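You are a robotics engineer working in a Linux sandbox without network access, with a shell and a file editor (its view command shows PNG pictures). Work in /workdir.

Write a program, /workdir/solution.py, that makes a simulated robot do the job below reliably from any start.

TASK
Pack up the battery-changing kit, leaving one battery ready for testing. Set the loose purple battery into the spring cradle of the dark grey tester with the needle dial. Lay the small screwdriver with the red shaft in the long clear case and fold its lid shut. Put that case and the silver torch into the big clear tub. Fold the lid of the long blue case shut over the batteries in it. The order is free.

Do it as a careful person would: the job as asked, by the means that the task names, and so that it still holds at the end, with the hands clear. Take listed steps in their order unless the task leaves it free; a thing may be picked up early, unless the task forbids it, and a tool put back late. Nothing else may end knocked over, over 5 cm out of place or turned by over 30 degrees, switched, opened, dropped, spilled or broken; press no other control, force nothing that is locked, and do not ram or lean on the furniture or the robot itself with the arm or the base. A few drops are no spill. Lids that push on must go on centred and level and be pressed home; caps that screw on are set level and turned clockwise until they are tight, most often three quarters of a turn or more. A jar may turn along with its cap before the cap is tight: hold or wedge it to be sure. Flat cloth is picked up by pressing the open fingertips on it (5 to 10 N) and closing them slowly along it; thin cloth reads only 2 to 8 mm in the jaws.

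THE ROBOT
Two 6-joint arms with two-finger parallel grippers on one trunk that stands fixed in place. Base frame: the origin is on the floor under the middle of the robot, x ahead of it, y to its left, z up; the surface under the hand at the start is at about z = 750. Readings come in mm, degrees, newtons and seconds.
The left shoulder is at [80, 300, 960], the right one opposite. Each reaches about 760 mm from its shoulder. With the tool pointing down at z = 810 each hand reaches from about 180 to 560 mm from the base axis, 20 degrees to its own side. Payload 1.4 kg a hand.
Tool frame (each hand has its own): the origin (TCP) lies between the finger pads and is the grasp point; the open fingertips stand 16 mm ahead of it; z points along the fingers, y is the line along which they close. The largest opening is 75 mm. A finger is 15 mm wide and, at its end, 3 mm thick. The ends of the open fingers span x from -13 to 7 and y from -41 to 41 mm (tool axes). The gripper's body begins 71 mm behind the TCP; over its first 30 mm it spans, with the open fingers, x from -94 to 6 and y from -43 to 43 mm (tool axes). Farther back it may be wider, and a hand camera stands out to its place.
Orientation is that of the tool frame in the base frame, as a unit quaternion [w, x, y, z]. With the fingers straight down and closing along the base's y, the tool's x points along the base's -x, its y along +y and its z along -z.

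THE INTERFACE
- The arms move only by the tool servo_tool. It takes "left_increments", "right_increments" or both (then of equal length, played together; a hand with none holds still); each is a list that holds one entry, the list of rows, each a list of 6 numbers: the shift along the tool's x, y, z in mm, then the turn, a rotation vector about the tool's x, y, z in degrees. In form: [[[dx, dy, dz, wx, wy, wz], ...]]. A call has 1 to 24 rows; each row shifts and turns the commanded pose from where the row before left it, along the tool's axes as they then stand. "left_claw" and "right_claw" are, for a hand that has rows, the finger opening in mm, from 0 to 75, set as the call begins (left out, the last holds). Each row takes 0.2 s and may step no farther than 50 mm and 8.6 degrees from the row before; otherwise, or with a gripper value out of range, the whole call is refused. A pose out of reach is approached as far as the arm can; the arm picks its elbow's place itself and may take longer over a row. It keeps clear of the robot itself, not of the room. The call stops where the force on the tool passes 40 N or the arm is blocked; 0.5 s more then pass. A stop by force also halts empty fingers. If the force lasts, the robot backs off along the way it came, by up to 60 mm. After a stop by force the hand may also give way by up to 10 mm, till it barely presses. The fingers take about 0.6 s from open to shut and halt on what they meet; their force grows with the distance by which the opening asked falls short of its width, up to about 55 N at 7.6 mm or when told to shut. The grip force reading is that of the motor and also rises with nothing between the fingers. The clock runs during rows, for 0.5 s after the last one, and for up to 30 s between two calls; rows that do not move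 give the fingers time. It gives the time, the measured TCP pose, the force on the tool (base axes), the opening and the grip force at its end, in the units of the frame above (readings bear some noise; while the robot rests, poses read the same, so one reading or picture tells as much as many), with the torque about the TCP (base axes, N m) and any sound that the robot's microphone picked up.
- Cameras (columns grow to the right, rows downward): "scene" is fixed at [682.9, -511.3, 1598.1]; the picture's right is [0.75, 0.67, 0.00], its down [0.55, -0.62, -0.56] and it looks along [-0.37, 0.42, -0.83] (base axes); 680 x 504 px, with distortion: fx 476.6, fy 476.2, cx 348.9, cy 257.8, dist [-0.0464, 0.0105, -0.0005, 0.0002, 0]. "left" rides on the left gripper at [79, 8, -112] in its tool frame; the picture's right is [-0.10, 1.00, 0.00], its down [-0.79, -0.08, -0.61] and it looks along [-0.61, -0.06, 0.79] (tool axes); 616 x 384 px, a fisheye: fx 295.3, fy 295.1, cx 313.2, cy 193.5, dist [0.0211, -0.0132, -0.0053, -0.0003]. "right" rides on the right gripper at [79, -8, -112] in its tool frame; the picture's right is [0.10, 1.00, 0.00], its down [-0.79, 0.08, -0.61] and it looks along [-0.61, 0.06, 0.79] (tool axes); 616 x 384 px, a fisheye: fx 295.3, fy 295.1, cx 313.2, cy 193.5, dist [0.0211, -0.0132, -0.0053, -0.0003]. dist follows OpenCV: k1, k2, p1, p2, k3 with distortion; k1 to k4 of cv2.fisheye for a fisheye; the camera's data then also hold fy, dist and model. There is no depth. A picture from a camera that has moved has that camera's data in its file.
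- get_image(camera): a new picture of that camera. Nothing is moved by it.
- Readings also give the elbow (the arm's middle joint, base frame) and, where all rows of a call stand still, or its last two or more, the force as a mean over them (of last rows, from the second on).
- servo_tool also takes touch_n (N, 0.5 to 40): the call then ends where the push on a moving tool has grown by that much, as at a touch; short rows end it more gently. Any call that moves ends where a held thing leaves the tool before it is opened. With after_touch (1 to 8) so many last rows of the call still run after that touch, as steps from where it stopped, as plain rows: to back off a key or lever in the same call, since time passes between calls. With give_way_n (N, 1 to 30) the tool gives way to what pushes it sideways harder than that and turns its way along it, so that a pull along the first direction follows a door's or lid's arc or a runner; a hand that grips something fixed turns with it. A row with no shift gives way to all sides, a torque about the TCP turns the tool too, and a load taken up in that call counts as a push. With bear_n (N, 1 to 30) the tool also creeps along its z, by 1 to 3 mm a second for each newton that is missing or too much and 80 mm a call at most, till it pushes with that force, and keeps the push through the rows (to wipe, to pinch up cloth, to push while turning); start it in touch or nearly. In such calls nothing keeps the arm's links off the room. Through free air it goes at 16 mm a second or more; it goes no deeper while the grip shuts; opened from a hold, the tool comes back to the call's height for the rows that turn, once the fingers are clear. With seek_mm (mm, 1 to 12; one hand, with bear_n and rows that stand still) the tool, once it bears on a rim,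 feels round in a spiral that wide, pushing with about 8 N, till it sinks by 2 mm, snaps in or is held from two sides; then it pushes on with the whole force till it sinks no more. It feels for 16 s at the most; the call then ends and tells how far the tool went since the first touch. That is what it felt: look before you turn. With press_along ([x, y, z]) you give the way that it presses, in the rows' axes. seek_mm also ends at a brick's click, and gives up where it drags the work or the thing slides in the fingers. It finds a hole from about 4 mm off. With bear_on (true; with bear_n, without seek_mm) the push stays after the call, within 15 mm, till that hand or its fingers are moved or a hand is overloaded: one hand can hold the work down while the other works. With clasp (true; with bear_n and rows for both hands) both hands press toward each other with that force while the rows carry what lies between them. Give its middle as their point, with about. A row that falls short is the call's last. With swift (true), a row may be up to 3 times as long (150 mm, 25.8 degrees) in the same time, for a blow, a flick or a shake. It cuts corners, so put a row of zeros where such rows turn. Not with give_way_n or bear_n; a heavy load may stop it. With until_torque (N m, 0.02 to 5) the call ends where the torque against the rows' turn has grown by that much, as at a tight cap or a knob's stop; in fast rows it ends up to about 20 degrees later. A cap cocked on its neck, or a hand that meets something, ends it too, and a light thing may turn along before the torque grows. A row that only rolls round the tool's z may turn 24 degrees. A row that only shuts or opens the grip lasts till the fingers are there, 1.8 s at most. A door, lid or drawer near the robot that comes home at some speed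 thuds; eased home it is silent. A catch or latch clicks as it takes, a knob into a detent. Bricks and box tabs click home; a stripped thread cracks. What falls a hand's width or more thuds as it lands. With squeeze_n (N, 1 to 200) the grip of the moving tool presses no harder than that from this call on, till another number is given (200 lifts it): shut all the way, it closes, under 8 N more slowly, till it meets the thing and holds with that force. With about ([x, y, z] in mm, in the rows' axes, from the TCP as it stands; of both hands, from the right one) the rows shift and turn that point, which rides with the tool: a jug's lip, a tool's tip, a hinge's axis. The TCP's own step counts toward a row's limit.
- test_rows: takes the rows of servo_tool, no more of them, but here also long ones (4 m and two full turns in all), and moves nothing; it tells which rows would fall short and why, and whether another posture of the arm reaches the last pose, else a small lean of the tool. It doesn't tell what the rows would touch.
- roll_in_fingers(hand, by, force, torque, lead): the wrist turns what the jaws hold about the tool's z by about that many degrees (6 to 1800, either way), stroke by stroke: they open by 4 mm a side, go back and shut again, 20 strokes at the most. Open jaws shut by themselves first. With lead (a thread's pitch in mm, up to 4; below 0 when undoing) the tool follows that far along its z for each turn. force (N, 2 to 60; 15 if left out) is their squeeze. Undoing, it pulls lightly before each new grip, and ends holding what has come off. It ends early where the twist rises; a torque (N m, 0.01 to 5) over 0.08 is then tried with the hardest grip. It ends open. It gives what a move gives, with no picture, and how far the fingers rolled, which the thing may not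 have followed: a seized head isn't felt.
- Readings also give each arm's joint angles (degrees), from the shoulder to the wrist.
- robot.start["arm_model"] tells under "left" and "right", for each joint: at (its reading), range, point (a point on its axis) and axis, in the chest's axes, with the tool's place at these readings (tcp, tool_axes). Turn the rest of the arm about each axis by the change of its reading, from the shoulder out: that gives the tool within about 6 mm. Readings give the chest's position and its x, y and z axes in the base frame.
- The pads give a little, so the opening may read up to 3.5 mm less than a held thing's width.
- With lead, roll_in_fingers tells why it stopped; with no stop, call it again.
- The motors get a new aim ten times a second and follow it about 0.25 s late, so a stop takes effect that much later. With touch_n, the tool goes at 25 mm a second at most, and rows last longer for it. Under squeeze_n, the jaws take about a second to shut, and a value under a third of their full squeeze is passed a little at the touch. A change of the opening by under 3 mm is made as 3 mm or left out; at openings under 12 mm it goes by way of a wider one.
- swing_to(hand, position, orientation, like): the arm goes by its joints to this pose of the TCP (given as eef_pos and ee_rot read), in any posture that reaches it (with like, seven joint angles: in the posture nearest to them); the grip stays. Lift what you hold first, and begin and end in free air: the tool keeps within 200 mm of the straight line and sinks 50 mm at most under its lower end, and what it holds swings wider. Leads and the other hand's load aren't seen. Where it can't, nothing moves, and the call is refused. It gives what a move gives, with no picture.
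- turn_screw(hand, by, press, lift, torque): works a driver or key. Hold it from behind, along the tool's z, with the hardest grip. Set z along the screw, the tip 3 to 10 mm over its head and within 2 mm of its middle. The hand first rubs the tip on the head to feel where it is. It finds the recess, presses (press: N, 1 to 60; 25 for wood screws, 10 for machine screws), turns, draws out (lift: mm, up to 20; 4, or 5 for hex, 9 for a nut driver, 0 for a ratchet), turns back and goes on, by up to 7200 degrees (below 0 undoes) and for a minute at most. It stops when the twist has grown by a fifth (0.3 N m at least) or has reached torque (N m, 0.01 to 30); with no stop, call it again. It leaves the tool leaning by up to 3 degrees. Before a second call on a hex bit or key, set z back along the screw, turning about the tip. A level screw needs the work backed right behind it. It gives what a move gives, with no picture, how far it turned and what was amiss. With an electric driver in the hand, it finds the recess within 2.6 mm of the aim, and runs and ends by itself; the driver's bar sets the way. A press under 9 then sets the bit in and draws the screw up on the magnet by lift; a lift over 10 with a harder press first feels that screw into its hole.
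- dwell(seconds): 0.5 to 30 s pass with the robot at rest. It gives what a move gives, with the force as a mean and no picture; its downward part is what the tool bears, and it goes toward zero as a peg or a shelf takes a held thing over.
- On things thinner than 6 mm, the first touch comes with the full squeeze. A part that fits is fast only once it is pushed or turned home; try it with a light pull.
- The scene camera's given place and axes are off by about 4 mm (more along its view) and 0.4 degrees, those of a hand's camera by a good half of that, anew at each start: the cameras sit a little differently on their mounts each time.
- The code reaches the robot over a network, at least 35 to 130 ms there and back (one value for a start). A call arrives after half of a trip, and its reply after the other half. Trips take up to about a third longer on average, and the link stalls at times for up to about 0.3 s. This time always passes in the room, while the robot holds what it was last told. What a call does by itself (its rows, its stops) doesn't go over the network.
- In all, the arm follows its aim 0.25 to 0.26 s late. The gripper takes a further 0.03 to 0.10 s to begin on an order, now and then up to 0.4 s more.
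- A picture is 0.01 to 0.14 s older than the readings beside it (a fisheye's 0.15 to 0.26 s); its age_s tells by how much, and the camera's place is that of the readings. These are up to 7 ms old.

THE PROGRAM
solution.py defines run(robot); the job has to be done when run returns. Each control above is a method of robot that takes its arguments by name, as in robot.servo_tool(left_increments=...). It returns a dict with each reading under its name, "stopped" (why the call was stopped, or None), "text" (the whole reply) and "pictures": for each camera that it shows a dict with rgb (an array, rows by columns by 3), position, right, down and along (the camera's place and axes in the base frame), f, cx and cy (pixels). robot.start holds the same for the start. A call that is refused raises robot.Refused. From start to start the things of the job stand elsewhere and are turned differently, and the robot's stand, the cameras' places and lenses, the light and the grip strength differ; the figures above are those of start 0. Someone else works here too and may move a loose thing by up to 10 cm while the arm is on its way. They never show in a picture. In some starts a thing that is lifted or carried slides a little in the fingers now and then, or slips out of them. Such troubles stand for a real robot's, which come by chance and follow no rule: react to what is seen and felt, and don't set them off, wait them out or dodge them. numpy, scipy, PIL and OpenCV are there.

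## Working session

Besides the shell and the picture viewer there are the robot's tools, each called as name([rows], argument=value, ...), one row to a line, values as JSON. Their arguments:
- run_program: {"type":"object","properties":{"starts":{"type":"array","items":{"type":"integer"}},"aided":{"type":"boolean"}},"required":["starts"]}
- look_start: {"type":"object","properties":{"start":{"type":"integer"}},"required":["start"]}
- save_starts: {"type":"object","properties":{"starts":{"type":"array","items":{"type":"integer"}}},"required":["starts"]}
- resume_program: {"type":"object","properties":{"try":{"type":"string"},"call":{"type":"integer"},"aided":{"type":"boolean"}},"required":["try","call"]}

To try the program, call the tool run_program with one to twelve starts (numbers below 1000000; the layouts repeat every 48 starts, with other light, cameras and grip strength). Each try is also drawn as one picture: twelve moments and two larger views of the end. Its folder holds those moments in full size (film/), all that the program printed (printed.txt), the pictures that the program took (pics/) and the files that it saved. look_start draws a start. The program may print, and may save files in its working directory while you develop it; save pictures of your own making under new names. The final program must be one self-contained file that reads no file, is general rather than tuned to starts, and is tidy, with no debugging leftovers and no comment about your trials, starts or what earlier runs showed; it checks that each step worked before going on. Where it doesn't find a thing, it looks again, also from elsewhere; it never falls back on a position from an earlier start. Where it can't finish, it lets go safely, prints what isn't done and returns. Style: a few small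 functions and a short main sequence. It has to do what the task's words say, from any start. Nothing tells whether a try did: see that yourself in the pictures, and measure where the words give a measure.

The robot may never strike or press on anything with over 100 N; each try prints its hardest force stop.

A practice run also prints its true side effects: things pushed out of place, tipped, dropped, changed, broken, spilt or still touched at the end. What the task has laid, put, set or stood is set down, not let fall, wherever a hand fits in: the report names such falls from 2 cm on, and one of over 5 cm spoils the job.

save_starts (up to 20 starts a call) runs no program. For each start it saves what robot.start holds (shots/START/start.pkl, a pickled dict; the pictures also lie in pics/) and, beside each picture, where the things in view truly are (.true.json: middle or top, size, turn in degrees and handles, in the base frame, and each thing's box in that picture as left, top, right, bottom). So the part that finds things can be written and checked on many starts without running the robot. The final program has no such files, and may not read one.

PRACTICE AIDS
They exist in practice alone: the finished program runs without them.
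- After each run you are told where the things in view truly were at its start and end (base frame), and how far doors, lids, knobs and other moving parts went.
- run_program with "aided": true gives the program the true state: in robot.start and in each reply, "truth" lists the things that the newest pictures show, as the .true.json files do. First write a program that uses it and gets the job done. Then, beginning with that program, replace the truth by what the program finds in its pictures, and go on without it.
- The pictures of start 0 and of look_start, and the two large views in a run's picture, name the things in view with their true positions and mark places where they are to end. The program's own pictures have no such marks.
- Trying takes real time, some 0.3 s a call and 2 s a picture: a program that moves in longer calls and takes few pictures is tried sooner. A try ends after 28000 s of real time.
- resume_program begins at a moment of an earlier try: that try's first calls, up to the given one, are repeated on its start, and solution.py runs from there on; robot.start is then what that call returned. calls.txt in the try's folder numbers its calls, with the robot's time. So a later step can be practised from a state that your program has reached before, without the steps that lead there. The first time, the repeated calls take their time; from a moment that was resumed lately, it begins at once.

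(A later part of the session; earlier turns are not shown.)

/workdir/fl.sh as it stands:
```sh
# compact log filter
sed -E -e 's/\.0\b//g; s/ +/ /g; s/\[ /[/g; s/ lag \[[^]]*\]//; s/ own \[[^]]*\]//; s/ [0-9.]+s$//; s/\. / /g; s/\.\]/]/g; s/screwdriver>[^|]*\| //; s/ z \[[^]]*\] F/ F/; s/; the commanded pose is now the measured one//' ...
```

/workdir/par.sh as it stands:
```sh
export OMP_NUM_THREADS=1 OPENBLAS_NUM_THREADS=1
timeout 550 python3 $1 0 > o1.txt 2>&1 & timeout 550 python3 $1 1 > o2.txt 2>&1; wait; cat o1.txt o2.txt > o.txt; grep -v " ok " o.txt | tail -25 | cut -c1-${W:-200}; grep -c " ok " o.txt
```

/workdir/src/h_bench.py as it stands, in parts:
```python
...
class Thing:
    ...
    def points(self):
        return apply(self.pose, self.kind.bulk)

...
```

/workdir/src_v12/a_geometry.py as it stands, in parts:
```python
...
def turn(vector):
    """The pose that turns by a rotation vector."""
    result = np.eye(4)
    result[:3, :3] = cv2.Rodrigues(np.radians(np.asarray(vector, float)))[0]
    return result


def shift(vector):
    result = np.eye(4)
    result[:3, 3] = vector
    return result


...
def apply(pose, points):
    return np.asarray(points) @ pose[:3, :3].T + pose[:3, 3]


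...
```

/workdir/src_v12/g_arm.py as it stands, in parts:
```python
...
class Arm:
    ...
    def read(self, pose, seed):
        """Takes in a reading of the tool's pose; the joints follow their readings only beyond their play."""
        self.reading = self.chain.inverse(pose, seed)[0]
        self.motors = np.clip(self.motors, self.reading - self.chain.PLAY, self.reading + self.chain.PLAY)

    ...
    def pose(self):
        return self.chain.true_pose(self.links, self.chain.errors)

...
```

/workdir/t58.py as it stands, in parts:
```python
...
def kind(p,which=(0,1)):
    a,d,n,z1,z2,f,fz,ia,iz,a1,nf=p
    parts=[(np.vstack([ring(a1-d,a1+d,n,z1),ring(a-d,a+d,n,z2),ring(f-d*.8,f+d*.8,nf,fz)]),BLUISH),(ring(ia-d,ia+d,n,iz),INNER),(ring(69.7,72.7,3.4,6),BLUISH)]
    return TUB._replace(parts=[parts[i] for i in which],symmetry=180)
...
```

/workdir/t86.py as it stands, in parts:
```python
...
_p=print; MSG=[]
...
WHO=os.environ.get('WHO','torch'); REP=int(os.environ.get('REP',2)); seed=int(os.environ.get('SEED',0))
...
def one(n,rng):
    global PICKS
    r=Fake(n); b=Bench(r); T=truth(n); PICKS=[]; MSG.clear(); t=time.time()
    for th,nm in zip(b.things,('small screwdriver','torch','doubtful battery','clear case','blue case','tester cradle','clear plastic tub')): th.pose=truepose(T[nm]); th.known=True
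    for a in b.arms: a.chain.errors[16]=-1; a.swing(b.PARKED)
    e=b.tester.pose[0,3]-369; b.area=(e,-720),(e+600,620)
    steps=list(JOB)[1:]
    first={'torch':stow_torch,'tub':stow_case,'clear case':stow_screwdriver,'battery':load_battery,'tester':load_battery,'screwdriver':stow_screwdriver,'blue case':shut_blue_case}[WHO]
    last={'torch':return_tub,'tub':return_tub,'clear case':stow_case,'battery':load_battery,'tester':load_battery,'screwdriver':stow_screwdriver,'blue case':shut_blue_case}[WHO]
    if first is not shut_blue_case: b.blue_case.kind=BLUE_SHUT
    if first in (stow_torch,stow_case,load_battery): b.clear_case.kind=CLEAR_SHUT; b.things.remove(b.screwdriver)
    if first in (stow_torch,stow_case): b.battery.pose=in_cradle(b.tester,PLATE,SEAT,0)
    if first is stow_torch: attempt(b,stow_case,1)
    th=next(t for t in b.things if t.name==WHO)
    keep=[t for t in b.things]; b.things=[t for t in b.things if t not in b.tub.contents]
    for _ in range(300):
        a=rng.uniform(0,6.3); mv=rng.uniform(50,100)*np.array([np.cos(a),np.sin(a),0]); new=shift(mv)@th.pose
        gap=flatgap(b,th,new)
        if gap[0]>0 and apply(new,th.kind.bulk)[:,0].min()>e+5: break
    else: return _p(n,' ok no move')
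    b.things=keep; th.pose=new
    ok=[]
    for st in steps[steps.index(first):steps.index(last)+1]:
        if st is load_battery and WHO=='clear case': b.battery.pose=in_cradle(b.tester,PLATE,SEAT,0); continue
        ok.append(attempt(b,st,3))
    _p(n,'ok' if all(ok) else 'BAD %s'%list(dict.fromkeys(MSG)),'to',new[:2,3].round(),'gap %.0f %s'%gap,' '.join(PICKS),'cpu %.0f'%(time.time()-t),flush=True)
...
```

```bash
cd /workdir
awk '/== stow_torch t 495/,0' runs/065_start42/log.txt | sed -E 's/\| (new b|blue case l|test|batt|clear case l)[^|]*//g; s/ +/ /g; s/ lag \[[^]]*\]//; s/screwdriver>[^|]*\| //' | grep -vE "^ (scene|look)" | sed -n '22,52p' | cut -c1-200
```

```text
 #352 t532.1 r (493.2 -317.1 939.5) z [ 31.8 0.5 -94.8] F [-4.8 -0.5 -0.6] gap 74.6 0.0 
 #354 t536.5 r (319.0 -375.2 952.6) z [ -7.5 12.7 -98.9] F [ 3.3 -1.4 0. ] gap 74.6 0.0 
 search ['TUB'] (486.0 -404.2 750.0) yaw -20.8 agree 0.90 moved [4.2 2.3 1.4] 0.1s
 approach right torch holding None cost 9.8 goal (321.7 -421.6 773.9) x [ 3.6 -93.9 34.2] z [ 44.4 -29.2 -84.7]
 #357 t551.1 r (280.9 -397.9 917.2) z [ 45. -29. -84.5] F [ 1.9 -0.6 0.7] gap 74.6 0.1 
 #358 t552.0 r (280.8 -397.7 916.9) z [ 45.1 -28.8 -84.4] F [0.8 1.3 0.6] gap 74.6 0.0 
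 search ['TORCH'] (323.5 -429.1 750.0) yaw 101.2 agree 0.57 moved [-0.5 -1.7 -0.3] 0.3s
 #361 t555.0 r (280.8 -398.3 917.3) z [ 45. -28.9 -84.5] F [0.4 0.2 0.3] gap 47.7 0.0 
 #362 t557.5 r (303.1 -412.7 799.3) z [ 43.4 -29.2 -85.3] F [-0.8 0.5 2.7] gap 47.7 0.1 
 search ['TORCH'] (323.5 -429.4 750.0) yaw 101.5 agree 0.44 moved [-0. -0.3 0.3] 0.3s
 #365 t559.0 r (306.1 -414.9 800.5) z [ 44.2 -29.2 -84.8] F [-0.3 -0.1 0.6] gap 47.7 0.0 
 settled [-0.9 -0.6 -0.5 -0.1 0.2 0.1]
 #366 t560.5 r (320.6 -425.4 778.1) z [ 44. -29.6 -84.8] F [-3.3 2.6 7.2] gap 47.7 0.1 
 #367 t561.3 r (320.8 -424.5 778.5) z [ 44.3 -29.4 -84.7] F [-0.6 -1.2 0. ] gap 47.7 0.1 
 settled [-0.3 -0.9 0.2 -0.2 0.1 0.1]
 #368 t562.4 r (320.6 -424.8 778.3) z [ 44.1 -29.6 -84.7] F [ 1.9 0.4 -2.8] gap 47.7 0.0 
 #369 t563.6 r (321.4 -424.9 778.9) z [ 44.4 -29.6 -84.6] F [ 0.5 -0.6 -0.3] gap 37.4 27.0 
 #370 t564.6 r (321.4 -425.0 778.9) z [ 44.3 -29.6 -84.6] F [ 0.6 -0.3 -1. ] gap 46.4 0.0 
!! stow_torch: the jaws missed the torch
 #371 t566.9 r (281.4 -399.6 915.4) z [ 45.2 -29. -84.3] F [ 0.6 -0.7 -2.6] gap 46.4 0.0 
 #372 t571.7 r (317.7 -376.0 953.0) z [ -7.9 12.6 -98.9] F [-3.3 1.6 -1.5] gap 74.9 0.1 
 #374 t576.1 r (498.9 -316.0 940.6) z [ 33.3 0.4 -94.3] F [-3.4 -1.4 -1.1] gap 74.9 0.1 
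 search ['TORCH'] (324.4 -427.8 750.0) yaw 101.8 agree 0.53 moved [0.9 1.5 0.3] 0.7s
 #377 t580.6 r (255.1 -276.5 969.9) z [-20.1 -5.1 -97.8] F [1.5 0.4 0.6] gap 74.9 0.0 
 search ['TORCH'] (324.4 -427.8 750.0) yaw 102.0 agree 0.64 moved [0.9 1.5 0.5] 0.7s
 approach right torch holding None cost 12.5 goal (322.0 -422.1 773.9) x [ 4.4 -93.9 34.2] z [ 44.7 -28.8 -84.7]
 #380 t596.5 r (279.0 -400.7 916.7) z [ 45. -28.7 -84.6] F [1.9 1.3 1.1] gap 74.9 0.1 
 #381 t597.3 r (278.9 -400.7 916.8) z [ 45. -28.7 -84.6] F [-0.8 -0.3 -0.3] gap 74.9 0.0 
 search ['TORCH'] (324.4 -429.4 750.0) yaw 101.7 agree 0.58 moved [ 0. -1.6 -0.3] 0.3s
 #384 t599.1 r (278.7 -401.2 917.1) z [ 45. -28.6 -84.6] F [1.2 0. 0.2] gap 74.9 0.1 
 #385 t600.8 r (278.7 -401.7 917.4) z [ 44.9 -28.9 -84.6] F [ 0.5 1.2 -0.7] gap 46.1 0.0 
```

```bash
cd /workdir && sed -n 22,74p src/e_things.py; grep -n "opening\|holds(" src/*.py | grep -v z_dev | cut -c1-170
```

```text
def rod(*rings):
    """The rings of a round part along x, each given by its x, radius and height."""
    around = np.linspace(0, 2 * np.pi, 24, endpoint=False)
    return np.vstack([np.c_[x + 0 * around, r * np.cos(around), z + r * np.sin(around)] for x, r, z in rings])


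def rod_bulk(*rings):
    """Points all over such a round part."""
    xs, radii, heights = np.transpose(rings)
    return rod(*((x, np.interp(x, xs, radii), np.interp(x, xs, heights)) for x in np.arange(xs[0], xs[-1] + 1, 6)))[::2]


def plate(xs, ys, z, corner=0.0):
    """The rim of a level rectangle with round corners."""
    around = np.radians(np.arange(7.5, 360, 15))
    x, y = np.cos(around), np.sin(around)
    return np.c_[np.where(x > 0, xs[1] - corner, xs[0] + corner) + corner * x,
                 np.where(y > 0, ys[1] - corner, ys[0] + corner) + corner * y, z + 0 * x]


class Kind(NamedTuple):
    """A kind of thing: convex parts with their paints, and points that fill it.

    Its frame stands on the table under its middle, with x along its length.
    """
    parts: list
    bulk: np.ndarray
    symmetry: int = 360     # the turn after which it looks the same
    marks: list = None      # level patches of paint to spot it by, where its parts won't do
    sleeved: bool = False   # whether its parts are round bands whose paint leaves their ends bare


def hinge(width, height, angle):
    """The pose of a case's lid, turned open about the upper edge of its +y side."""
    return shift([0, width / 2, height]) @ turn(-angle * X) @ shift([0, -width / 2, -height])


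def case_kind(paint, length, width, height, angle):
    xs, ys = np.array([-length, length]) / 2, np.array([-width, width]) / 2
    inset, lid = np.array([3, -3]), hinge(width, height, angle)
    tray = np.vstack([plate(xs + inset, ys + inset, 0, 4), plate(xs, ys, height, 6)])
    cover = apply(lid, np.vstack([plate(xs, ys, height, 6), plate(xs + inset / 2, ys + inset / 2, height + 7, 5)]))
    edge = apply(lid, lattice(xs + 2 * inset, [ys[0], ys[0] + 3], [height, height + 7]))
    parts = [(tray, paint), (cover, paint), (edge, paint)] if angle else [(np.vstack([tray, cover]), paint)]
    walls = block((xs[0], ys[0], 0), (xs[1], ys[1], height))
    walls = walls[(abs(walls[:, 0]) > xs[1] - 1) | (abs(walls[:, 1]) > ys[1] - 1)]
    bulk = np.vstack([walls, apply(lid, block((xs[0], ys[0], height), (xs[1], ys[1], height + 7), 7))])
    return Kind(parts, bulk, 360 if angle else 180)


BATTERY = Kind([(rod((-24.5, 7, 7), (9.5, 7, 7)), PURPLE), (rod((9.5, 7, 7), (23, 7, 7)), PALE)],
src/g_arm.py:166:    def set_jaws(self, opening, **options):
src/g_arm.py:168:        self.send([self.aim], claw=opening, **options)
src/h_bench.py:12:    opening: float      # of the jaws as they come down round it
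src/i_carry.py:39:def holds(grasp):
src/i_carry.py:60:    return best_route(arm.chain, costs, goals, hand_shape(thing.grasp.opening), room, budget)
src/i_carry.py:91:    return cheapest([(cost, (arm, hold)) for arm in bench.arms for cost, hold in holds(thing.grasp)], rate, budget)
src/i_carry.py:100:    plan = cheapest([(2 * cost, (arm, hold)) for arm in bench.arms for cost, hold in holds(thing.grasp)], rate, 2 * BUDGET)
src/i_carry.py:163:    goal = approach(bench, arm, thing, plan.route, claw=grasp.opening)
src/i_carry.py:165:        goal = raised(goal, hand_shape(grasp.opening), thing.pose[2, 3] + 2.5)
src/i_carry.py:169:    if lowest(goal, hand_shape(grasp.opening)) < thing.pose[2, 3]:
src/i_carry.py:175:        arm.set_jaws(grasp.opening)
src/j_steps.py:102:    arm, goal = plan.arm, approach(bench, plan.arm, tub, plan.route, close_look=False, claw=RIM.opening)
src/j_steps.py:110:        arm.set_jaws(RIM.opening)
src/j_steps.py:326:    goal = approach(bench, arm, tester, plan.route, claw=ASTRIDE.opening)
```

```bash
cd /workdir && cat > t99.py <<'EOF'
# fuzz: the thing has rolled/slid till it touches a neighbour
src=open('t86.py').read()
old=src[src.index("    for _ in range(300):"):src.index("    b.things=keep; th.pose=new")]
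new='''    for _ in range(60):
        a=rng.uniform(-1.3,1.3) if WHO=='torch' else rng.uniform(0,6.3); d=np.array([np.cos(a),np.sin(a),0]); spin=rng.uniform(-12,12); new=None
        trees=[(cKDTree(t.points()),t.name) for t in b.things if t is not th]
        for s in np.arange(0,90,1.0):
            p=shift(s*d)@th.pose@turn(spin*s/60*Z); gap=min((tr.query(apply(p,th.kind.bulk))[0].min(),nm) for tr,nm in trees)
            if gap[0]<float(os.environ.get('GAP',2.5)): new=p; break
        if new is not None and new[0,3]>e+20: break
    else: return _p(n,' ok no move')
'''
exec(src.replace(old,new))
EOF
WHO=torch REP=2 W=210 bash par.sh t99.py; grep -c "no move" o.txt; grep -c BAD o.txt; cp o.txt o99_base.txt
```

```text
85
13
0
```

```bash
cd /workdir && grep -v "no move" o.txt | sort -n | sed -E 's/ +/ /g' | cut -c1-100 | awk 'NR%2==0' | head -40; grep -c blue o.txt
```

```text
0 ok to [ 329. -254.] gap 2 tub clear:l 0 0 clear:r 0 2 torch:r 3 2 torch:r 0 1 cpu 14
1 ok to [302. -27.] gap 2 tub clear:l 0 3 DRAG55 3 torch:l 2 0 torch:l 0 1 DRAG54 3 cpu 27
3 ok to [ 371. -281.] gap 2 blue case clear:l 0 0 clear:r 0 5 torch:r 3 1 cpu 5
4 ok to [ 445. -315.] gap 2 blue case clear:l 0 0 clear:r 0 5 torch:r 0 6 cpu 6
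7 ok to [ 342. -176.] gap 2 blue case clear:l 0 8 torch:r 0 4 cpu 5
8 ok to [ 283. -121.] gap 2 tub clear:l 0 6 torch:r 3 0 torch:r 0 1 cpu 9
10 ok to [ 374. -147.] gap 2 tub clear:l 0 0 clear:r 0 4 torch:l 23 0 torch:r 0 1 cpu 20
11 ok to [ 351. -325.] gap 2 blue case clear:l 0 0 clear:r 0 2 torch:r 0 2 cpu 6
12 ok to [ 340. -152.] gap 2 tub clear:l 0 10 torch:r 0 0 torch:r 0 3 cpu 6
13 ok to [ 395. -258.] gap 2 blue case clear:r 7 2 torch:r 3 1 cpu 3
14 ok to [ 390. -288.] gap 2 blue case clear:l 0 0 clear:r 0 2 torch:r 2 3 cpu 7
15 ok to [ 307. -262.] gap 2 blue case clear:l 0 0 clear:r 0 2 torch:r 0 1 cpu 9
16 ok to [ 344. -180.] gap 2 tub clear:l 0 11 torch:r 16 2 torch:r 0 1 cpu 17
17 ok to [ 319. -242.] gap 2 tub clear:l 0 0 clear:r 0 3 torch:r 0 0 torch:r 0 1 cpu 5
19 ok to [309. 36.] gap 2 tub clear:l 2 2 DRAG29 3 torch:l 5 0 torch:l 0 1 cpu 24
20 ok to [ 413. -145.] gap 2 blue case clear:l 0 0 clear:r 0 10 torch:r 0 13 cpu 10
21 ok to [297. -95.] gap 2 tub clear:l 0 10 DRAG54 3 torch:r 6 1 DRAG54 3 cpu 26
22 ok to [ 374. -231.] gap 2 tub clear:r 0 3 DRAG30 3 torch:r 7 0 torch:r 0 1 cpu 22
23 ok to [370. -48.] gap 2 tub clear:l 0 0 clear:r 0 8 DRAG30 3 torch:r 9 0 torch:r 0 3 cpu 26
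24 ok to [ 363. -282.] gap 2 blue case clear:r 1 2 torch:r 7 1 cpu 3
25 ok to [ 356. -210.] gap 2 tub clear:l 0 0 clear:r 0 2 DRAG55 3 torch:r 3 3 DRAG54 3 cpu 29
26 ok to [ 353. -240.] gap 2 blue case clear:l 0 0 clear:r 0 5 torch:r 2 1 cpu 8
27 ok to [ 309. -329.] gap 2 tub clear:r 2 2 torch:r 4 2 cpu 3
28 ok to [357. -94.] gap 2 tub clear:l 0 0 clear:r 0 2 DRAG30 1 torch:r 6 3 cpu 10
29 ok to [294. -21.] gap 2 tub clear:l 0 2 DRAG29 3 torch:l 8 0 torch:l 0 1 cpu 28
30 ok to [ 343. -260.] gap 2 blue case clear:l 0 0 clear:r 0 4 torch:r 1 1 cpu 5
32 ok to [ 296. -292.] gap 2 blue case clear:l 0 0 clear:r 0 4 torch:r 0 1 cpu 6
33 ok to [ 398. -271.] gap 2 blue case clear:l 1 0 clear:r 0 3 torch:r 3 1 cpu 4
34 ok to [348. 17.] gap 2 tub clear:l 0 8 DRAG29 3 torch:r 8 0 torch:r 0 3 cpu 32
35 ok to [ 315. -195.] gap 2 tub clear:l 0 0 clear:r 0 2 torch:r 3 0 torch:r 0 1 cpu 12
36 ok to [ 353. -253.] gap 2 tub clear:l 0 0 clear:r 0 2 torch:r 0 0 torch:r 0 1 cpu 8
38 ok to [418. -79.] gap 2 tub clear:l 0 0 clear:r 0 4 torch:r 1 0 torch:r 0 3 cpu 8
39 ok to [409. -36.] gap 2 blue case clear:l 0 5 torch:l 2 4 cpu 6
40 ok to [ 401. -129.] gap 2 tub clear:l 0 1 clear:r 0 4 DRAG29 3 torch:r 3 0 torch:r 0 3 cpu 20
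41 ok to [ 291. -159.] gap 2 tub clear:l 0 0 clear:r 0 2 torch:r 13 1 torch:r 0 1 cpu 18
43 ok to [348. -85.] gap 2 tub clear:l 0 15 DRAG30 3 torch:l 4 0 torch:r 0 4 cpu 22
26
```

```bash
cd /workdir && ls && wc -l src/*.py && cat build.py && cat ed.py && cat par.sh
```

```text
ba.py
bat.pkl
bl.sh
boxcal.py
build.py
ctx.sh
d1.txt
d2.txt
dev.py
e1.py
e10.py
e11.py
e12.py
e13.py
e14.py
e15.py
e16.py
e17.py
e2.py
e3.py
e4.py
e5.py
e6.py
e7.py
e8.py
e9.py
ed.py
ex1.py
ex10.py
ex2.py
ex3.py
ex4.py
ex5.py
ex6.py
ex7.py
ex8.py
ex9.py
ex_base.py
exp.py
f86_battery.txt
f86_blue_case.txt
f86_clear_case.txt
f86_screwdriver.txt
f86_tester.txt
fake.py
final_v1.py
final_v2.py
final_v3.py
fit2.py
fitk.py
fl.sh
geo.py
kin.py
lg.sh
m132.py
mont.py
o.txt
o1.txt
o2.txt
o82_base.txt
o88_4.txt
o88_base.txt
o88_none.txt
o99_base.txt
o_before.txt
orth.py
p005_0.pkl
p005_12.pkl
p005_7.pkl
p006.pkl
p1.py
par.sh
pics
r92_0.pkl
r92_1.pkl
reba.py
replay.py
runs
seed.txt
shapefit.py
shots
solution.py
src
src_v1
src_v10
src_v11
src_v12
src_v2
src_v3
src_v4
src_v5
src_v6
src_v7
src_v8
src_v9
start0
sum82.py
t1.py
t10.py
t11.py
t12.py
t13.py
t14.py
t15.py
t16.py
t17.py
t18.py
t19.py
t2.py
t20.py
t21.py
t22.py
t3.py
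t30.py
t31.py
t32.py
t33.py
t34.py
t35.py
t36.py
t37.py
t38.py
t39.py
t4.py
t40.py
t41.py
t42.py
t43.py
t44.py
t45.py
t46.py
t47.py
t48.py
t5.py
t50.py
t51.py
t52.py
t53.py
t54.py
t55.py
t56.py
t57.py
t58.py
t59.py
t6.py
t60.py
t61.py
t62.py
t63.py
t64.py
t65.py
t66.py
t67.py
t68.py
t69.py
t7.py
t70.py
t71.py
t72.py
t73.py
t74.py
t75.py
t76.py
t77.py
t78.py
t79.py
t8.py
t80.py
t81.py
t82.py
t83.py
t84.py
t85.py
t86.py
t87.py
t88.py
t89.py
t9.py
t90.py
t91.py
t92.py
t93.py
t94.py
t95.py
t96.py
t97.py
t98.py
t99.py
torch.pkl
tr.py
tubfit.pkl
tubfit2.pkl
v
v117.png
v193.pkl
var1.py
var2.py
   95 src/a_geometry.py
  114 src/b_chain.py
  226 src/c_views.py
  159 src/d_room.py
   93 src/e_things.py
  156 src/f_finding.py
  168 src/g_arm.py
  185 src/h_bench.py
  267 src/i_carry.py
  356 src/j_steps.py
   39 src/k_main.py
  129 src/z_dev.py
 1987 total
import glob,sys
parts=[open(f).read().strip('\n') for f in sorted(glob.glob('/workdir/src/[a-y]_*.py'))]
s='\n\n\n'.join(parts)+'\n'
if sys.argv[1:]!=['final']:
    s+='\n\nDEV = %s\n'%(sys.argv[1] if sys.argv[1:] else '{}')+open('/workdir/src/z_dev.py').read()
    for f in sys.argv[2:]: s+='\n'+open(f).read()
open('/workdir/solution.py','w').write(s); compile(s,'solution.py','exec'); print(s.count('\n'),'lines')
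def sub(f,a,b):
    f='/workdir/src/'+[n for n in __import__('os').listdir('/workdir/src') if n.startswith(f+'_')][0]
    s=open(f).read(); assert s.count(a)==1,(f,s.count(a),a); open(f,'w').write(s.replace(a,b))
export OMP_NUM_THREADS=1 OPENBLAS_NUM_THREADS=1
timeout 550 python3 $1 0 > o1.txt 2>&1 & timeout 550 python3 $1 1 > o2.txt 2>&1; wait; cat o1.txt o2.txt > o.txt; grep -v " ok " o.txt | tail -25 | cut -c1-${W:-200}; grep -c " ok " o.txt
```

```bash
cd /workdir && cat src/d_room.py
```

```text
# ---------------------------------------------------------------- shapes and room to move

DOWN = np.diag([-1.0, 1, -1, 1])
FREE_AIR = TABLE + 140
AMPLE = 16.0
NOTHING = np.zeros((0, 4))
FINGER = np.array([                 # sections along the tool's z: z, x from, x to, thickness
    (16, -5, 5, 3), (0, -21, 6, 5.5), (-20, -41, 7, 11), (-34, -60, 8, 16), (-43, -92, 9, 22), (-62, -92, 10, 22)])
FINGER_MARKS = np.array([[5.3, -39.3, 12.5], [5.3, 39.3, 12.5]])


def block(low, high, spacing=6.0):
    """Points that fill a box."""
    return lattice(*(np.linspace(a, b, int(np.ceil((b - a) / spacing)) + 1) for a, b in zip(low, high)))


def rounded_square(half, z, count=48, stretch=1.018):
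    """A level ring that is a little longer along y than along x."""
    around = np.linspace(0, 2 * np.pi, count, endpoint=False)
    ring = np.c_[np.cos(around), np.sin(around), 0 * around]
    return half * ring / norm(ring, 3.4, axis=1, keepdims=True) * [1 / stretch, stretch, 0] + z * Z


def balls(points, radius=0.0):
    return np.c_[points, np.full(len(points), radius)]


def placed(pose, shape):
    return np.c_[apply(pose, shape[:, :3]), shape[:, 3]]


@functools.lru_cache
def hand_shape(gap):
    """The hand as balls in the tool's frame: rows of x, y, z and radius."""
    pieces = [[[80, 0, -118, 22], [-44, 0, -105, 34], [-82, 0, -88, 22], [-44, 0, -165, 40], [-44, 0, -235, 48]],
              balls(block((0, 0, -118), (60, 0, -118), 15), 10), balls(lattice(range(-86, 1, 12), [-36, 36], [-72]), 9),
              balls(lattice([-86, -1], [-22, -7, 7, 22], [-72]), 9)]
    for z in (14.5, 8, 0, -10, -21, -34, -52):
        back, front, thickness = (np.interp(-z, -FINGER[:, 0], FINGER[:, i]) for i in (1, 2, 3))
        xs = np.linspace(back + thickness / 3, front - thickness / 3, int((front - back) / (thickness / 2 + 6)) + 2)
        pieces.append(balls(lattice(xs, [(gap + thickness) / 2, -(gap + thickness) / 2], [z]), thickness / 2))
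    return np.vstack(pieces)


def lowest(poses, shape):
    return np.min(poses[..., 2, :3] @ shape[:, :3].T - shape[:, 3], -1) + poses[..., 2, 3]


def raised(poses, shape, floor):
    """The poses, lifted as far as it takes to keep the shape above a floor."""
    poses = np.array(poses)
    poses[..., 2, 3] += np.maximum(0, floor - lowest(poses, shape))
    return poses


def leaning(chain, position, yaw, lean):
    """A pose with the fingers down, but leaning away from the arm's foot."""
    return shift(position) @ turn(lean * unit(np.cross(position - chain.points[0], Z))) @ turn(yaw * Z) @ DOWN


class Room:
    """What a hand has to keep clear of: a floor, the beam that bears the arms and the given points."""
    BEAM = np.vstack([block((160, -430, 796), (160, 430, 860)), block((60, -430, 860), (160, 430, 860), 8)])

    def __init__(self, clouds, floor=TABLE):
        self.tree, self.floor = cKDTree(np.vstack([self.BEAM, *clouds])), floor

    def clearance(self, poses, shape):
        """For each pose, how far the shape stays from everything."""
        poses = np.array(poses)
        points = shape[:, :3] @ poses[:, :3, :3].transpose(0, 2, 1) + poses[:, None, :3, 3]
        free = np.where(shape[:, 2] < -25, points[..., 2] - self.floor, np.inf)
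        for part in (shape[:, 3] <= 11, shape[:, 3] > 11):
            nearest = self.tree.query(points[:, part], distance_upper_bound=AMPLE + shape[part, 3].max(initial=0))[0]
            free[:, part] = np.minimum(free[:, part], nearest)
        return np.min(free - shape[:, 3], 1, initial=np.inf)

    def crowding(self, poses, shape):
        """For each pose, what it costs to come so close to things."""
        clearance = self.clearance(poses, shape)
        return np.where(clearance > 2, 40 / clearance.clip(2, AMPLE) - 40 / AMPLE, np.inf)


BODY = Room([rounded_square(48, z) + [60, y, 0] for y in (-300, 300) for z in range(860, 1020, 8)], floor=0)


def clears_body(chain, stations, shape):
    """Whether the robot, which goes by its motors' angles, will let the hand pass by its own body."""
    way = np.linspace(stations[:-1], stations[1:], 6).reshape(-1, 6)
    return BODY.clearance([chain.forward(motors)[0] for motors in way], shape).min() > 12


def cheapest(options, rate, budget):
    """The best outcome of rate(option, budget left) over (cost, option) pairs, that cost added; or None."""
    best = None
    for cost, option in sorted(options, key=lambda pair: pair[0]):
        if cost + 0.3 >= budget:
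            break
        outcome = rate(option, budget - cost)
        if outcome and outcome.cost + cost < budget:
            budget = outcome.cost + cost
            best = outcome._replace(cost=budget)
    return best


class Route(NamedTuple):
    """A way down from free air: its top, a pose just short of the goal, and the goal."""
    cost: float
    top: np.ndarray = None
    near: np.ndarray = None
    goal: np.ndarray = None


def route_to(chain, goal, shape, room, budget, load=NOTHING):
    """The roomiest way down to a pose, or None; the camera sees that pose from its top, and its last leg runs along the fingers.

    The shape has to keep clear of the room all the way, the load only higher up, where it could catch on a rim.
    """
    near = goal @ shift(-32 * Z)
    stations, efforts = zip(chain.reach(goal), chain.reach(near))
    if max(efforts) >= budget or not clears_body(chain, stations, shape):
        return None
    shape = np.vstack([shape, balls([apply(inv(goal), chain.forward(stations[0])[1][4])], 48)])
    least = room.crowding(between(near, goal, 8), shape).max()
    outward = unit((goal[:3, 3] - chain.points[0]) * [1, 1, 0])

    def rate(bend, budget):
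        change = np.r_[-bend[0] * outward, bend[1] * np.cross(outward, Z)]
        for back in (0, 35, 70, 105):
            top = raised(nudged(near @ shift(-back * Z), change), shape, FREE_AIR)
            if chain.sees(top, goal[:3, 3]):
                break
        if not chain.may_reach(top[None])[0]:
            return None
        way = np.array(between(top, near, 9))
        high_up = way[way[:, 2, 3] > goal[2, 3] + 75]
        cost = max(room.crowding(way, shape).max(), room.crowding(high_up, load).max(initial=0)) - least
        motors, effort = chain.reach(top) if cost < budget else (None, np.inf)
        if effort < budget and clears_body(chain, [stations[1], motors], shape[:-1]):
            return Route(max(cost, 0) + effort, top, near, goal)

    bends = (0, 0), (30, 0), (0, 12), (30, 12), (70, 0), (70, 12), (0, 24), (-30, 0)
    repeats = sum(norm((goal - old) * [100, 100, 100, 1]) < 12 for old in chain.tried)
    return cheapest([(least + max(efforts) + 2.5 * repeats + 0.02 * i, bend) for i, bend in enumerate(bends)], rate, budget)


def best_route(chain, costs, goals, shape, room, budget, load=NOTHING):
    """The best route to any of an array of goals, each of which has a cost of its own."""
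    likely = chain.may_reach(goals) & (costs < budget)
    if not likely.any():
        return None
    options = [(cost + crowding, (goal, crowding)) for cost, goal, crowding
               in zip(costs[likely], goals[likely], room.crowding(goals[likely], shape))]

    def rate(option, budget):
        route = route_to(chain, option[0], shape, room, budget + option[1], load)
        return route and route._replace(cost=route.cost - option[1])

    return cheapest(options, rate, budget)
```

```bash
cd /workdir && cat src/i_carry.py
```

```text
# ---------------------------------------------------------------- planning to pick and place

BUDGET = 45
VIA_TABLE = Route(9)        # stands for laying a thing down somewhere else first


class Plan(NamedTuple):
    """A hold is the pose, in the tool's frame, of the line along which a thing is gripped."""
    cost: float
    arm: Arm
    hold: np.ndarray
    route: Route


class Detour(NamedTuple):
    cost: float
    plan: Plan
    pose: np.ndarray


class Spots(NamedTuple):
    """Where a thing may be laid: (cost, pose) pairs, the height of the floor there, and the room round it.

    sequel is a pose that the thing is to be brought to from there, rolls are the (cost, angle)
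    pairs by which the hand has to lean sideways, and it has to grip behind the station.
    """
    poses: list
    floor: float
    room: Room
    sequel: np.ndarray = None
    rolls: tuple = ()
    station: float = np.inf


def both_ways(values):
    return np.unique([sign * value for value in values for sign in (1, -1)])


def holds(grasp):
    """The ways to hold a thing, as (cost, hold) pairs."""
    for x, flip, pitch in itertools.product(grasp.stations, (0, 180), both_ways((0, 11, 22, 32, 42))):
        hold = shift(grasp.depth * Z) @ inv(shift(x * X) @ turn(pitch * Y) @ turn(flip * Z) @ DOWN)
        covered = apply(inv(hold), [[5, 0, 16], [6, 0, 0], [-5, 0, 16], [-20, 0, 1]])[:, 0]
        if not grasp.keep_off or min(covered * np.sign(x)) > grasp.keep_off:
            yield abs(abs(x) - abs(grasp.stations[0])) / 20 + (pitch / 20) ** 2, hold


def tools_at(thing, poses, hold, rolls):
    """The tool's poses with the held thing at each of the poses and the hand leaning sideways by each roll."""
    leans = np.array([shift(thing.grasp.height * Z) @ turn(roll * X) @ inv(hold) for roll in rolls])
    return (np.array(poses)[:, None] @ leans).reshape(-1, 4, 4)


def pick_route(arm, thing, pose, hold, room, budget):
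    rolls = both_ways(thing.grasp.rolls)
    wanted = tools_at(thing, [pose], hold, rolls)
    goals = raised(wanted, hand_shape(thing.grasp.width + 2), pose[2, 3] + 1)
    shallow = (goals - wanted)[:, 2, 3] / abs(apply(inv(hold), [[5, 0, 16], [-5, 0, 16]])[:, 2].min())
    costs = np.where(shallow < 0.65, 5 * (rolls / rolls.max()) ** 2 + 12 * shallow ** 2, np.inf)
    return best_route(arm.chain, costs, goals, hand_shape(thing.grasp.opening), room, budget)


def place_route(arm, thing, hold, spots, budget):
    if apply(inv(hold), thing.grasp.depth * Z)[0] > spots.station:
        return None
    hand, load = hand_shape(thing.grasp.release), thing.as_load(hold)
    ease, most = (25, 43) if max(thing.grasp.rolls) > 15 else (13, 27)
    leans = spots.rolls or [((roll / ease) ** 2, roll) for roll in (0, 10, 19, 27, 35, 43) if roll <= most]
    roll_costs, rolls = zip(*{(cost, sign * roll) for cost, roll in leans for sign in (1, -1)})
    costs, poses = zip(*spots.poses)
    costs = np.add.outer(costs, roll_costs).ravel()
    goals = raised(tools_at(thing, poses, hold, rolls), np.vstack([hand, load]), spots.floor)
    if spots.sequel is not None:
        ends = tools_at(thing, [spots.sequel], hold, rolls)
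        costs = costs + np.where(arm.chain.may_reach(shift(-8 * arm.inward(ends[0])) @ ends),
                                 spots.room.crowding(ends, hand[hand[:, 2] < -5]), np.inf)
    brushing = load + 0.1 * (load.mean(0) - load)
    return best_route(arm.chain, costs, goals, np.vstack([hand, brushing]), spots.room, budget, balls(load[:, :3], 2))


def plan_carry(bench, thing, spots, budget=BUDGET, detour=VIA_TABLE):
    """The best arm, hold and way to pick a thing up so that it can be laid on one of the spots."""
    room = bench.room(thing)

    def rate(option, budget):
        arm, hold = option
        pick = pick_route(arm, thing, thing.pose, hold, room, budget) or detour
        place = pick and place_route(arm, thing, hold, spots, budget - pick.cost)
        return place and Plan(pick.cost + place.cost, arm, hold, pick)

    return cheapest([(cost, (arm, hold)) for arm in bench.arms for cost, hold in holds(thing.grasp)], rate, budget)


def plan_pick(bench, thing, pose, room):
    """The best arm, hold and way to get the jaws round a thing at a pose."""
    def rate(option, budget):
        route = pick_route(option[0], thing, pose, option[1], room, budget)
        return route and Plan(route.cost, *option, route)

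    plan = cheapest([(2 * cost, (arm, hold)) for arm in bench.arms for cost, hold in holds(thing.grasp)], rate, 2 * BUDGET)
    if not plan:
        raise Trouble(f"neither hand reaches the {thing.name}")
    return plan


def table_spots(bench, thing, arm, hold):
    """For each way that a thing may point, the nearest free places on the table where an arm can have it with a hold."""
    room, (edge, _), shape, spots = bench.room(thing), bench.area[0], balls(thing.kind.bulk[::7], 10), []
    for yaw in range(0, 360, 20):
        poses = np.array([flat_pose(*where) for where in lattice(edge + np.arange(60, 400, 40), np.arange(-400, 410, 40), [yaw])])
        costs = room.crowding(poses, shape) + [norm(difference(pose, thing.pose) / [150, 150, 150, 90, 90, 90]) for pose in poses]
        costs += np.maximum(0, edge + 30 - (poses[:, 0, :3] @ shape[:, :3].T).min(1) - poses[:, 0, 3]) / 25
        costs[~arm.chain.may_reach(shift(-25 * arm.inward(thing.pose)) @ tools_at(thing, poses, hold, [0]))] = np.inf
        spots += [(costs[i], poses[i]) for i in np.argsort(costs)[:8]]
    return Spots(spots, TABLE, room)


def plan_detour(bench, thing, plan):
    """A plan to lay a thing where the plan's arm can take it with the plan's hold, and that spot."""
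    spots = table_spots(bench, thing, plan.arm, plan.hold)

    def rate(pose, budget):
        pick = pick_route(plan.arm, thing, pose, plan.hold, spots.room, budget)
        first = pick and plan_carry(bench, thing, spots._replace(poses=[(0, pose)]), budget - pick.cost, None)
        return first and Detour(first.cost + pick.cost, first, pose)

    return cheapest(spots.poses, rate, BUDGET)


def can_carry(bench, thing, spots):
    plan = plan_carry(bench, thing, spots)
    return plan and (plan.route.goal is not None or plan_detour(bench, thing, plan))


# ---------------------------------------------------------------- picking and placing

SQUEEZE = 30
FOLDED = 143        # the elbow's angle from which the arm is too stiff to rest a fingertip on the table


def approach(bench, arm, thing, route, close_look=True, claw=None):
    """Goes down a route till just short of its goal, looking at the thing that it leads to; gives the corrected goal."""
    bench.use(arm)
    arm.swing(arm.chain.motors_for(route.top)[0], claw=None if arm.held else 75)
    arm.anchor()
    views = [bench.look(arm), bench.overlook()]
    bench.mind_others(views, thing, arm.held)
    change = bench.confirm(thing, views) if thing else np.eye(4)
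    if claw is not None:
        arm.set_jaws(claw)
    arm.way_out = [route.top]
    arm.chain.tried.append(route.goal)
    arm.slide(change @ route.near, rest=2)
    if thing and close_look:
        change = bench.confirm(thing, [bench.look(arm), bench.overlook()]) @ change
    arm.way_out = [change @ route.near, route.top]
    arm.settle(change @ route.near, tolerance=2)
    return change @ route.goal


def pick(bench, thing, plan):
    arm, grasp = plan.arm, thing.grasp
    goal = approach(bench, arm, thing, plan.route, claw=grasp.opening)
    if arm.motors[2] > FOLDED:
        goal = raised(goal, hand_shape(grasp.opening), thing.pose[2, 3] + 2.5)
    arm.slide(goal, pace=8)
    if arm.settle(goal) > 5:
        raise Trouble(f"the jaws do not get round the {thing.name}")
    if lowest(goal, hand_shape(grasp.opening)) < thing.pose[2, 3]:
        arm.press(shift(-2 * Z) @ goal, -2 * Z)     # the lower fingertip has to follow the table to get under the thing
    else:
        arm.relax()
    arm.send([arm.aim], claw=0, squeeze_n=SQUEEZE)
    if not grasp.width - 5 < arm.gap < grasp.width + 3:
        arm.set_jaws(grasp.opening)
        thing.known = False
        raise Trouble(f"the jaws missed the {thing.name}")
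    line = inv(arm.pose) @ thing.pose @ shift(grasp.height * Z)
    along, across = unit(line[:3, 0] * [1, 0, 1]), np.sign(line[1, 1]) * Y
    centred = line[:3, 3] - line[:3, 1] * line[1, 3] / line[1, 1]
    arm.take(thing, frame([along, across, np.cross(along, across)], centred))
    arm.way_out = way_up(bench, arm)


def way_up(bench, arm):
    """The way up with a load; where the table beside it is free, it slants away from the table's edge."""
    start, top = shift(20 * Z) @ arm.pose, arm.way_out[-1]
    room, shape = bench.room(arm.held), np.vstack([hand_shape(int(arm.gap)), arm.load])
    for x in np.arange(bench.area[0][0] + 75 - placed(top, arm.load)[:, 0].min(), 5, -12):
        end = shift(x * X) @ top
        way = [*between(shift(-4 * Z + x * X) @ start, end, 9), *between(start, end, 9)[2:]]
        if room.clearance(way, shape).min() > 12 and arm.chain.reach(end)[1] < 3:
            return [start, end]
    return [start, top]


def let_go(arm, base):
    """Opens the jaws as far as there is room for them, and notes where the thing now lies."""
    thing, line = arm.held, arm.pose @ arm.hold
    arm.take(None)
    thing.lay(line, base)
    arm.set_jaws(thing.grasp.release)
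    if arm.gap < thing.grasp.release - 2:
        arm.set_jaws(arm.gap)


def lower(arm, goal):
    """Tells whether the load got to its floor; if it has tipped in the fingers, a light grip lets it swing back level."""
    arm.follow(between(arm.pose, goal, 8))
    if arm.settle(goal, tolerance=2, tries=2) > 5:
        arm.set_jaws(0, squeeze_n=6)
        if arm.settle(goal, tolerance=3) > 12:
            arm.set_jaws(0, squeeze_n=SQUEEZE)
            return False
    return True


def bring(bench, arm, spots, target):
    """Carries the load till just short of one of the spots, and gives the tool's pose there."""
    route = place_route(arm, arm.held, arm.hold, spots, np.inf)
    if not route:
        raise Trouble(f"there is no way to lay the {arm.held.name} down as it is held")
    return approach(bench, arm, target, route)


def put_down(bench, arm, spots, target=None):
    thing = arm.held
    if not lower(arm, bring(bench, arm, spots, target)):
        for other in [target, *target.contents] if target else []:
            other.known = False
        raise Trouble(f"something is in the way of the {thing.name}")
    let_go(arm, spots.floor)
    arm.withdraw(rest=2)
    view = bench.look(arm)
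    thing.known = (thing.find_in_place([view]) or (thing is bench.torch and gleams(view, thing.pose))
                   or thing.find([view], margin=-0.15))
    if not thing.known:
        raise Trouble(f"the {thing.name} is not to be seen where it was laid")


def put_back(bench):
    """Lays whatever is in a hand back on the table."""
    for arm in bench.arms:
        if arm.held:
            spots = table_spots(bench, arm.held, arm, arm.hold)
            spots.poses.append((0, flat_pose(*arm.held.pose[:2, 3], heading(arm.held.pose[:3, 0]))))
            put_down(bench, arm, spots)


def take_up(bench, thing, spots):
    """Gets a thing into a hand that can lay it on one of the spots, and gives that hand's arm."""
    for arm in bench.arms:
        if arm.held is thing and place_route(arm, thing, arm.hold, spots, np.inf):
            return arm
    put_back(bench)
    bench.locate(thing)
    plan = plan_carry(bench, thing, spots)
    if plan and plan.route.goal is None:
        detour = plan_detour(bench, thing, plan)
        if detour:
            pick(bench, thing, detour.plan)
            put_down(bench, detour.plan.arm, Spots([(0, detour.pose)], TABLE, bench.room(thing)))
        plan = plan_carry(bench, thing, spots, detour=None)
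    if not plan:
        raise Trouble(f"neither hand can take the {thing.name} to its place")
    pick(bench, thing, plan)
    return plan.arm
```

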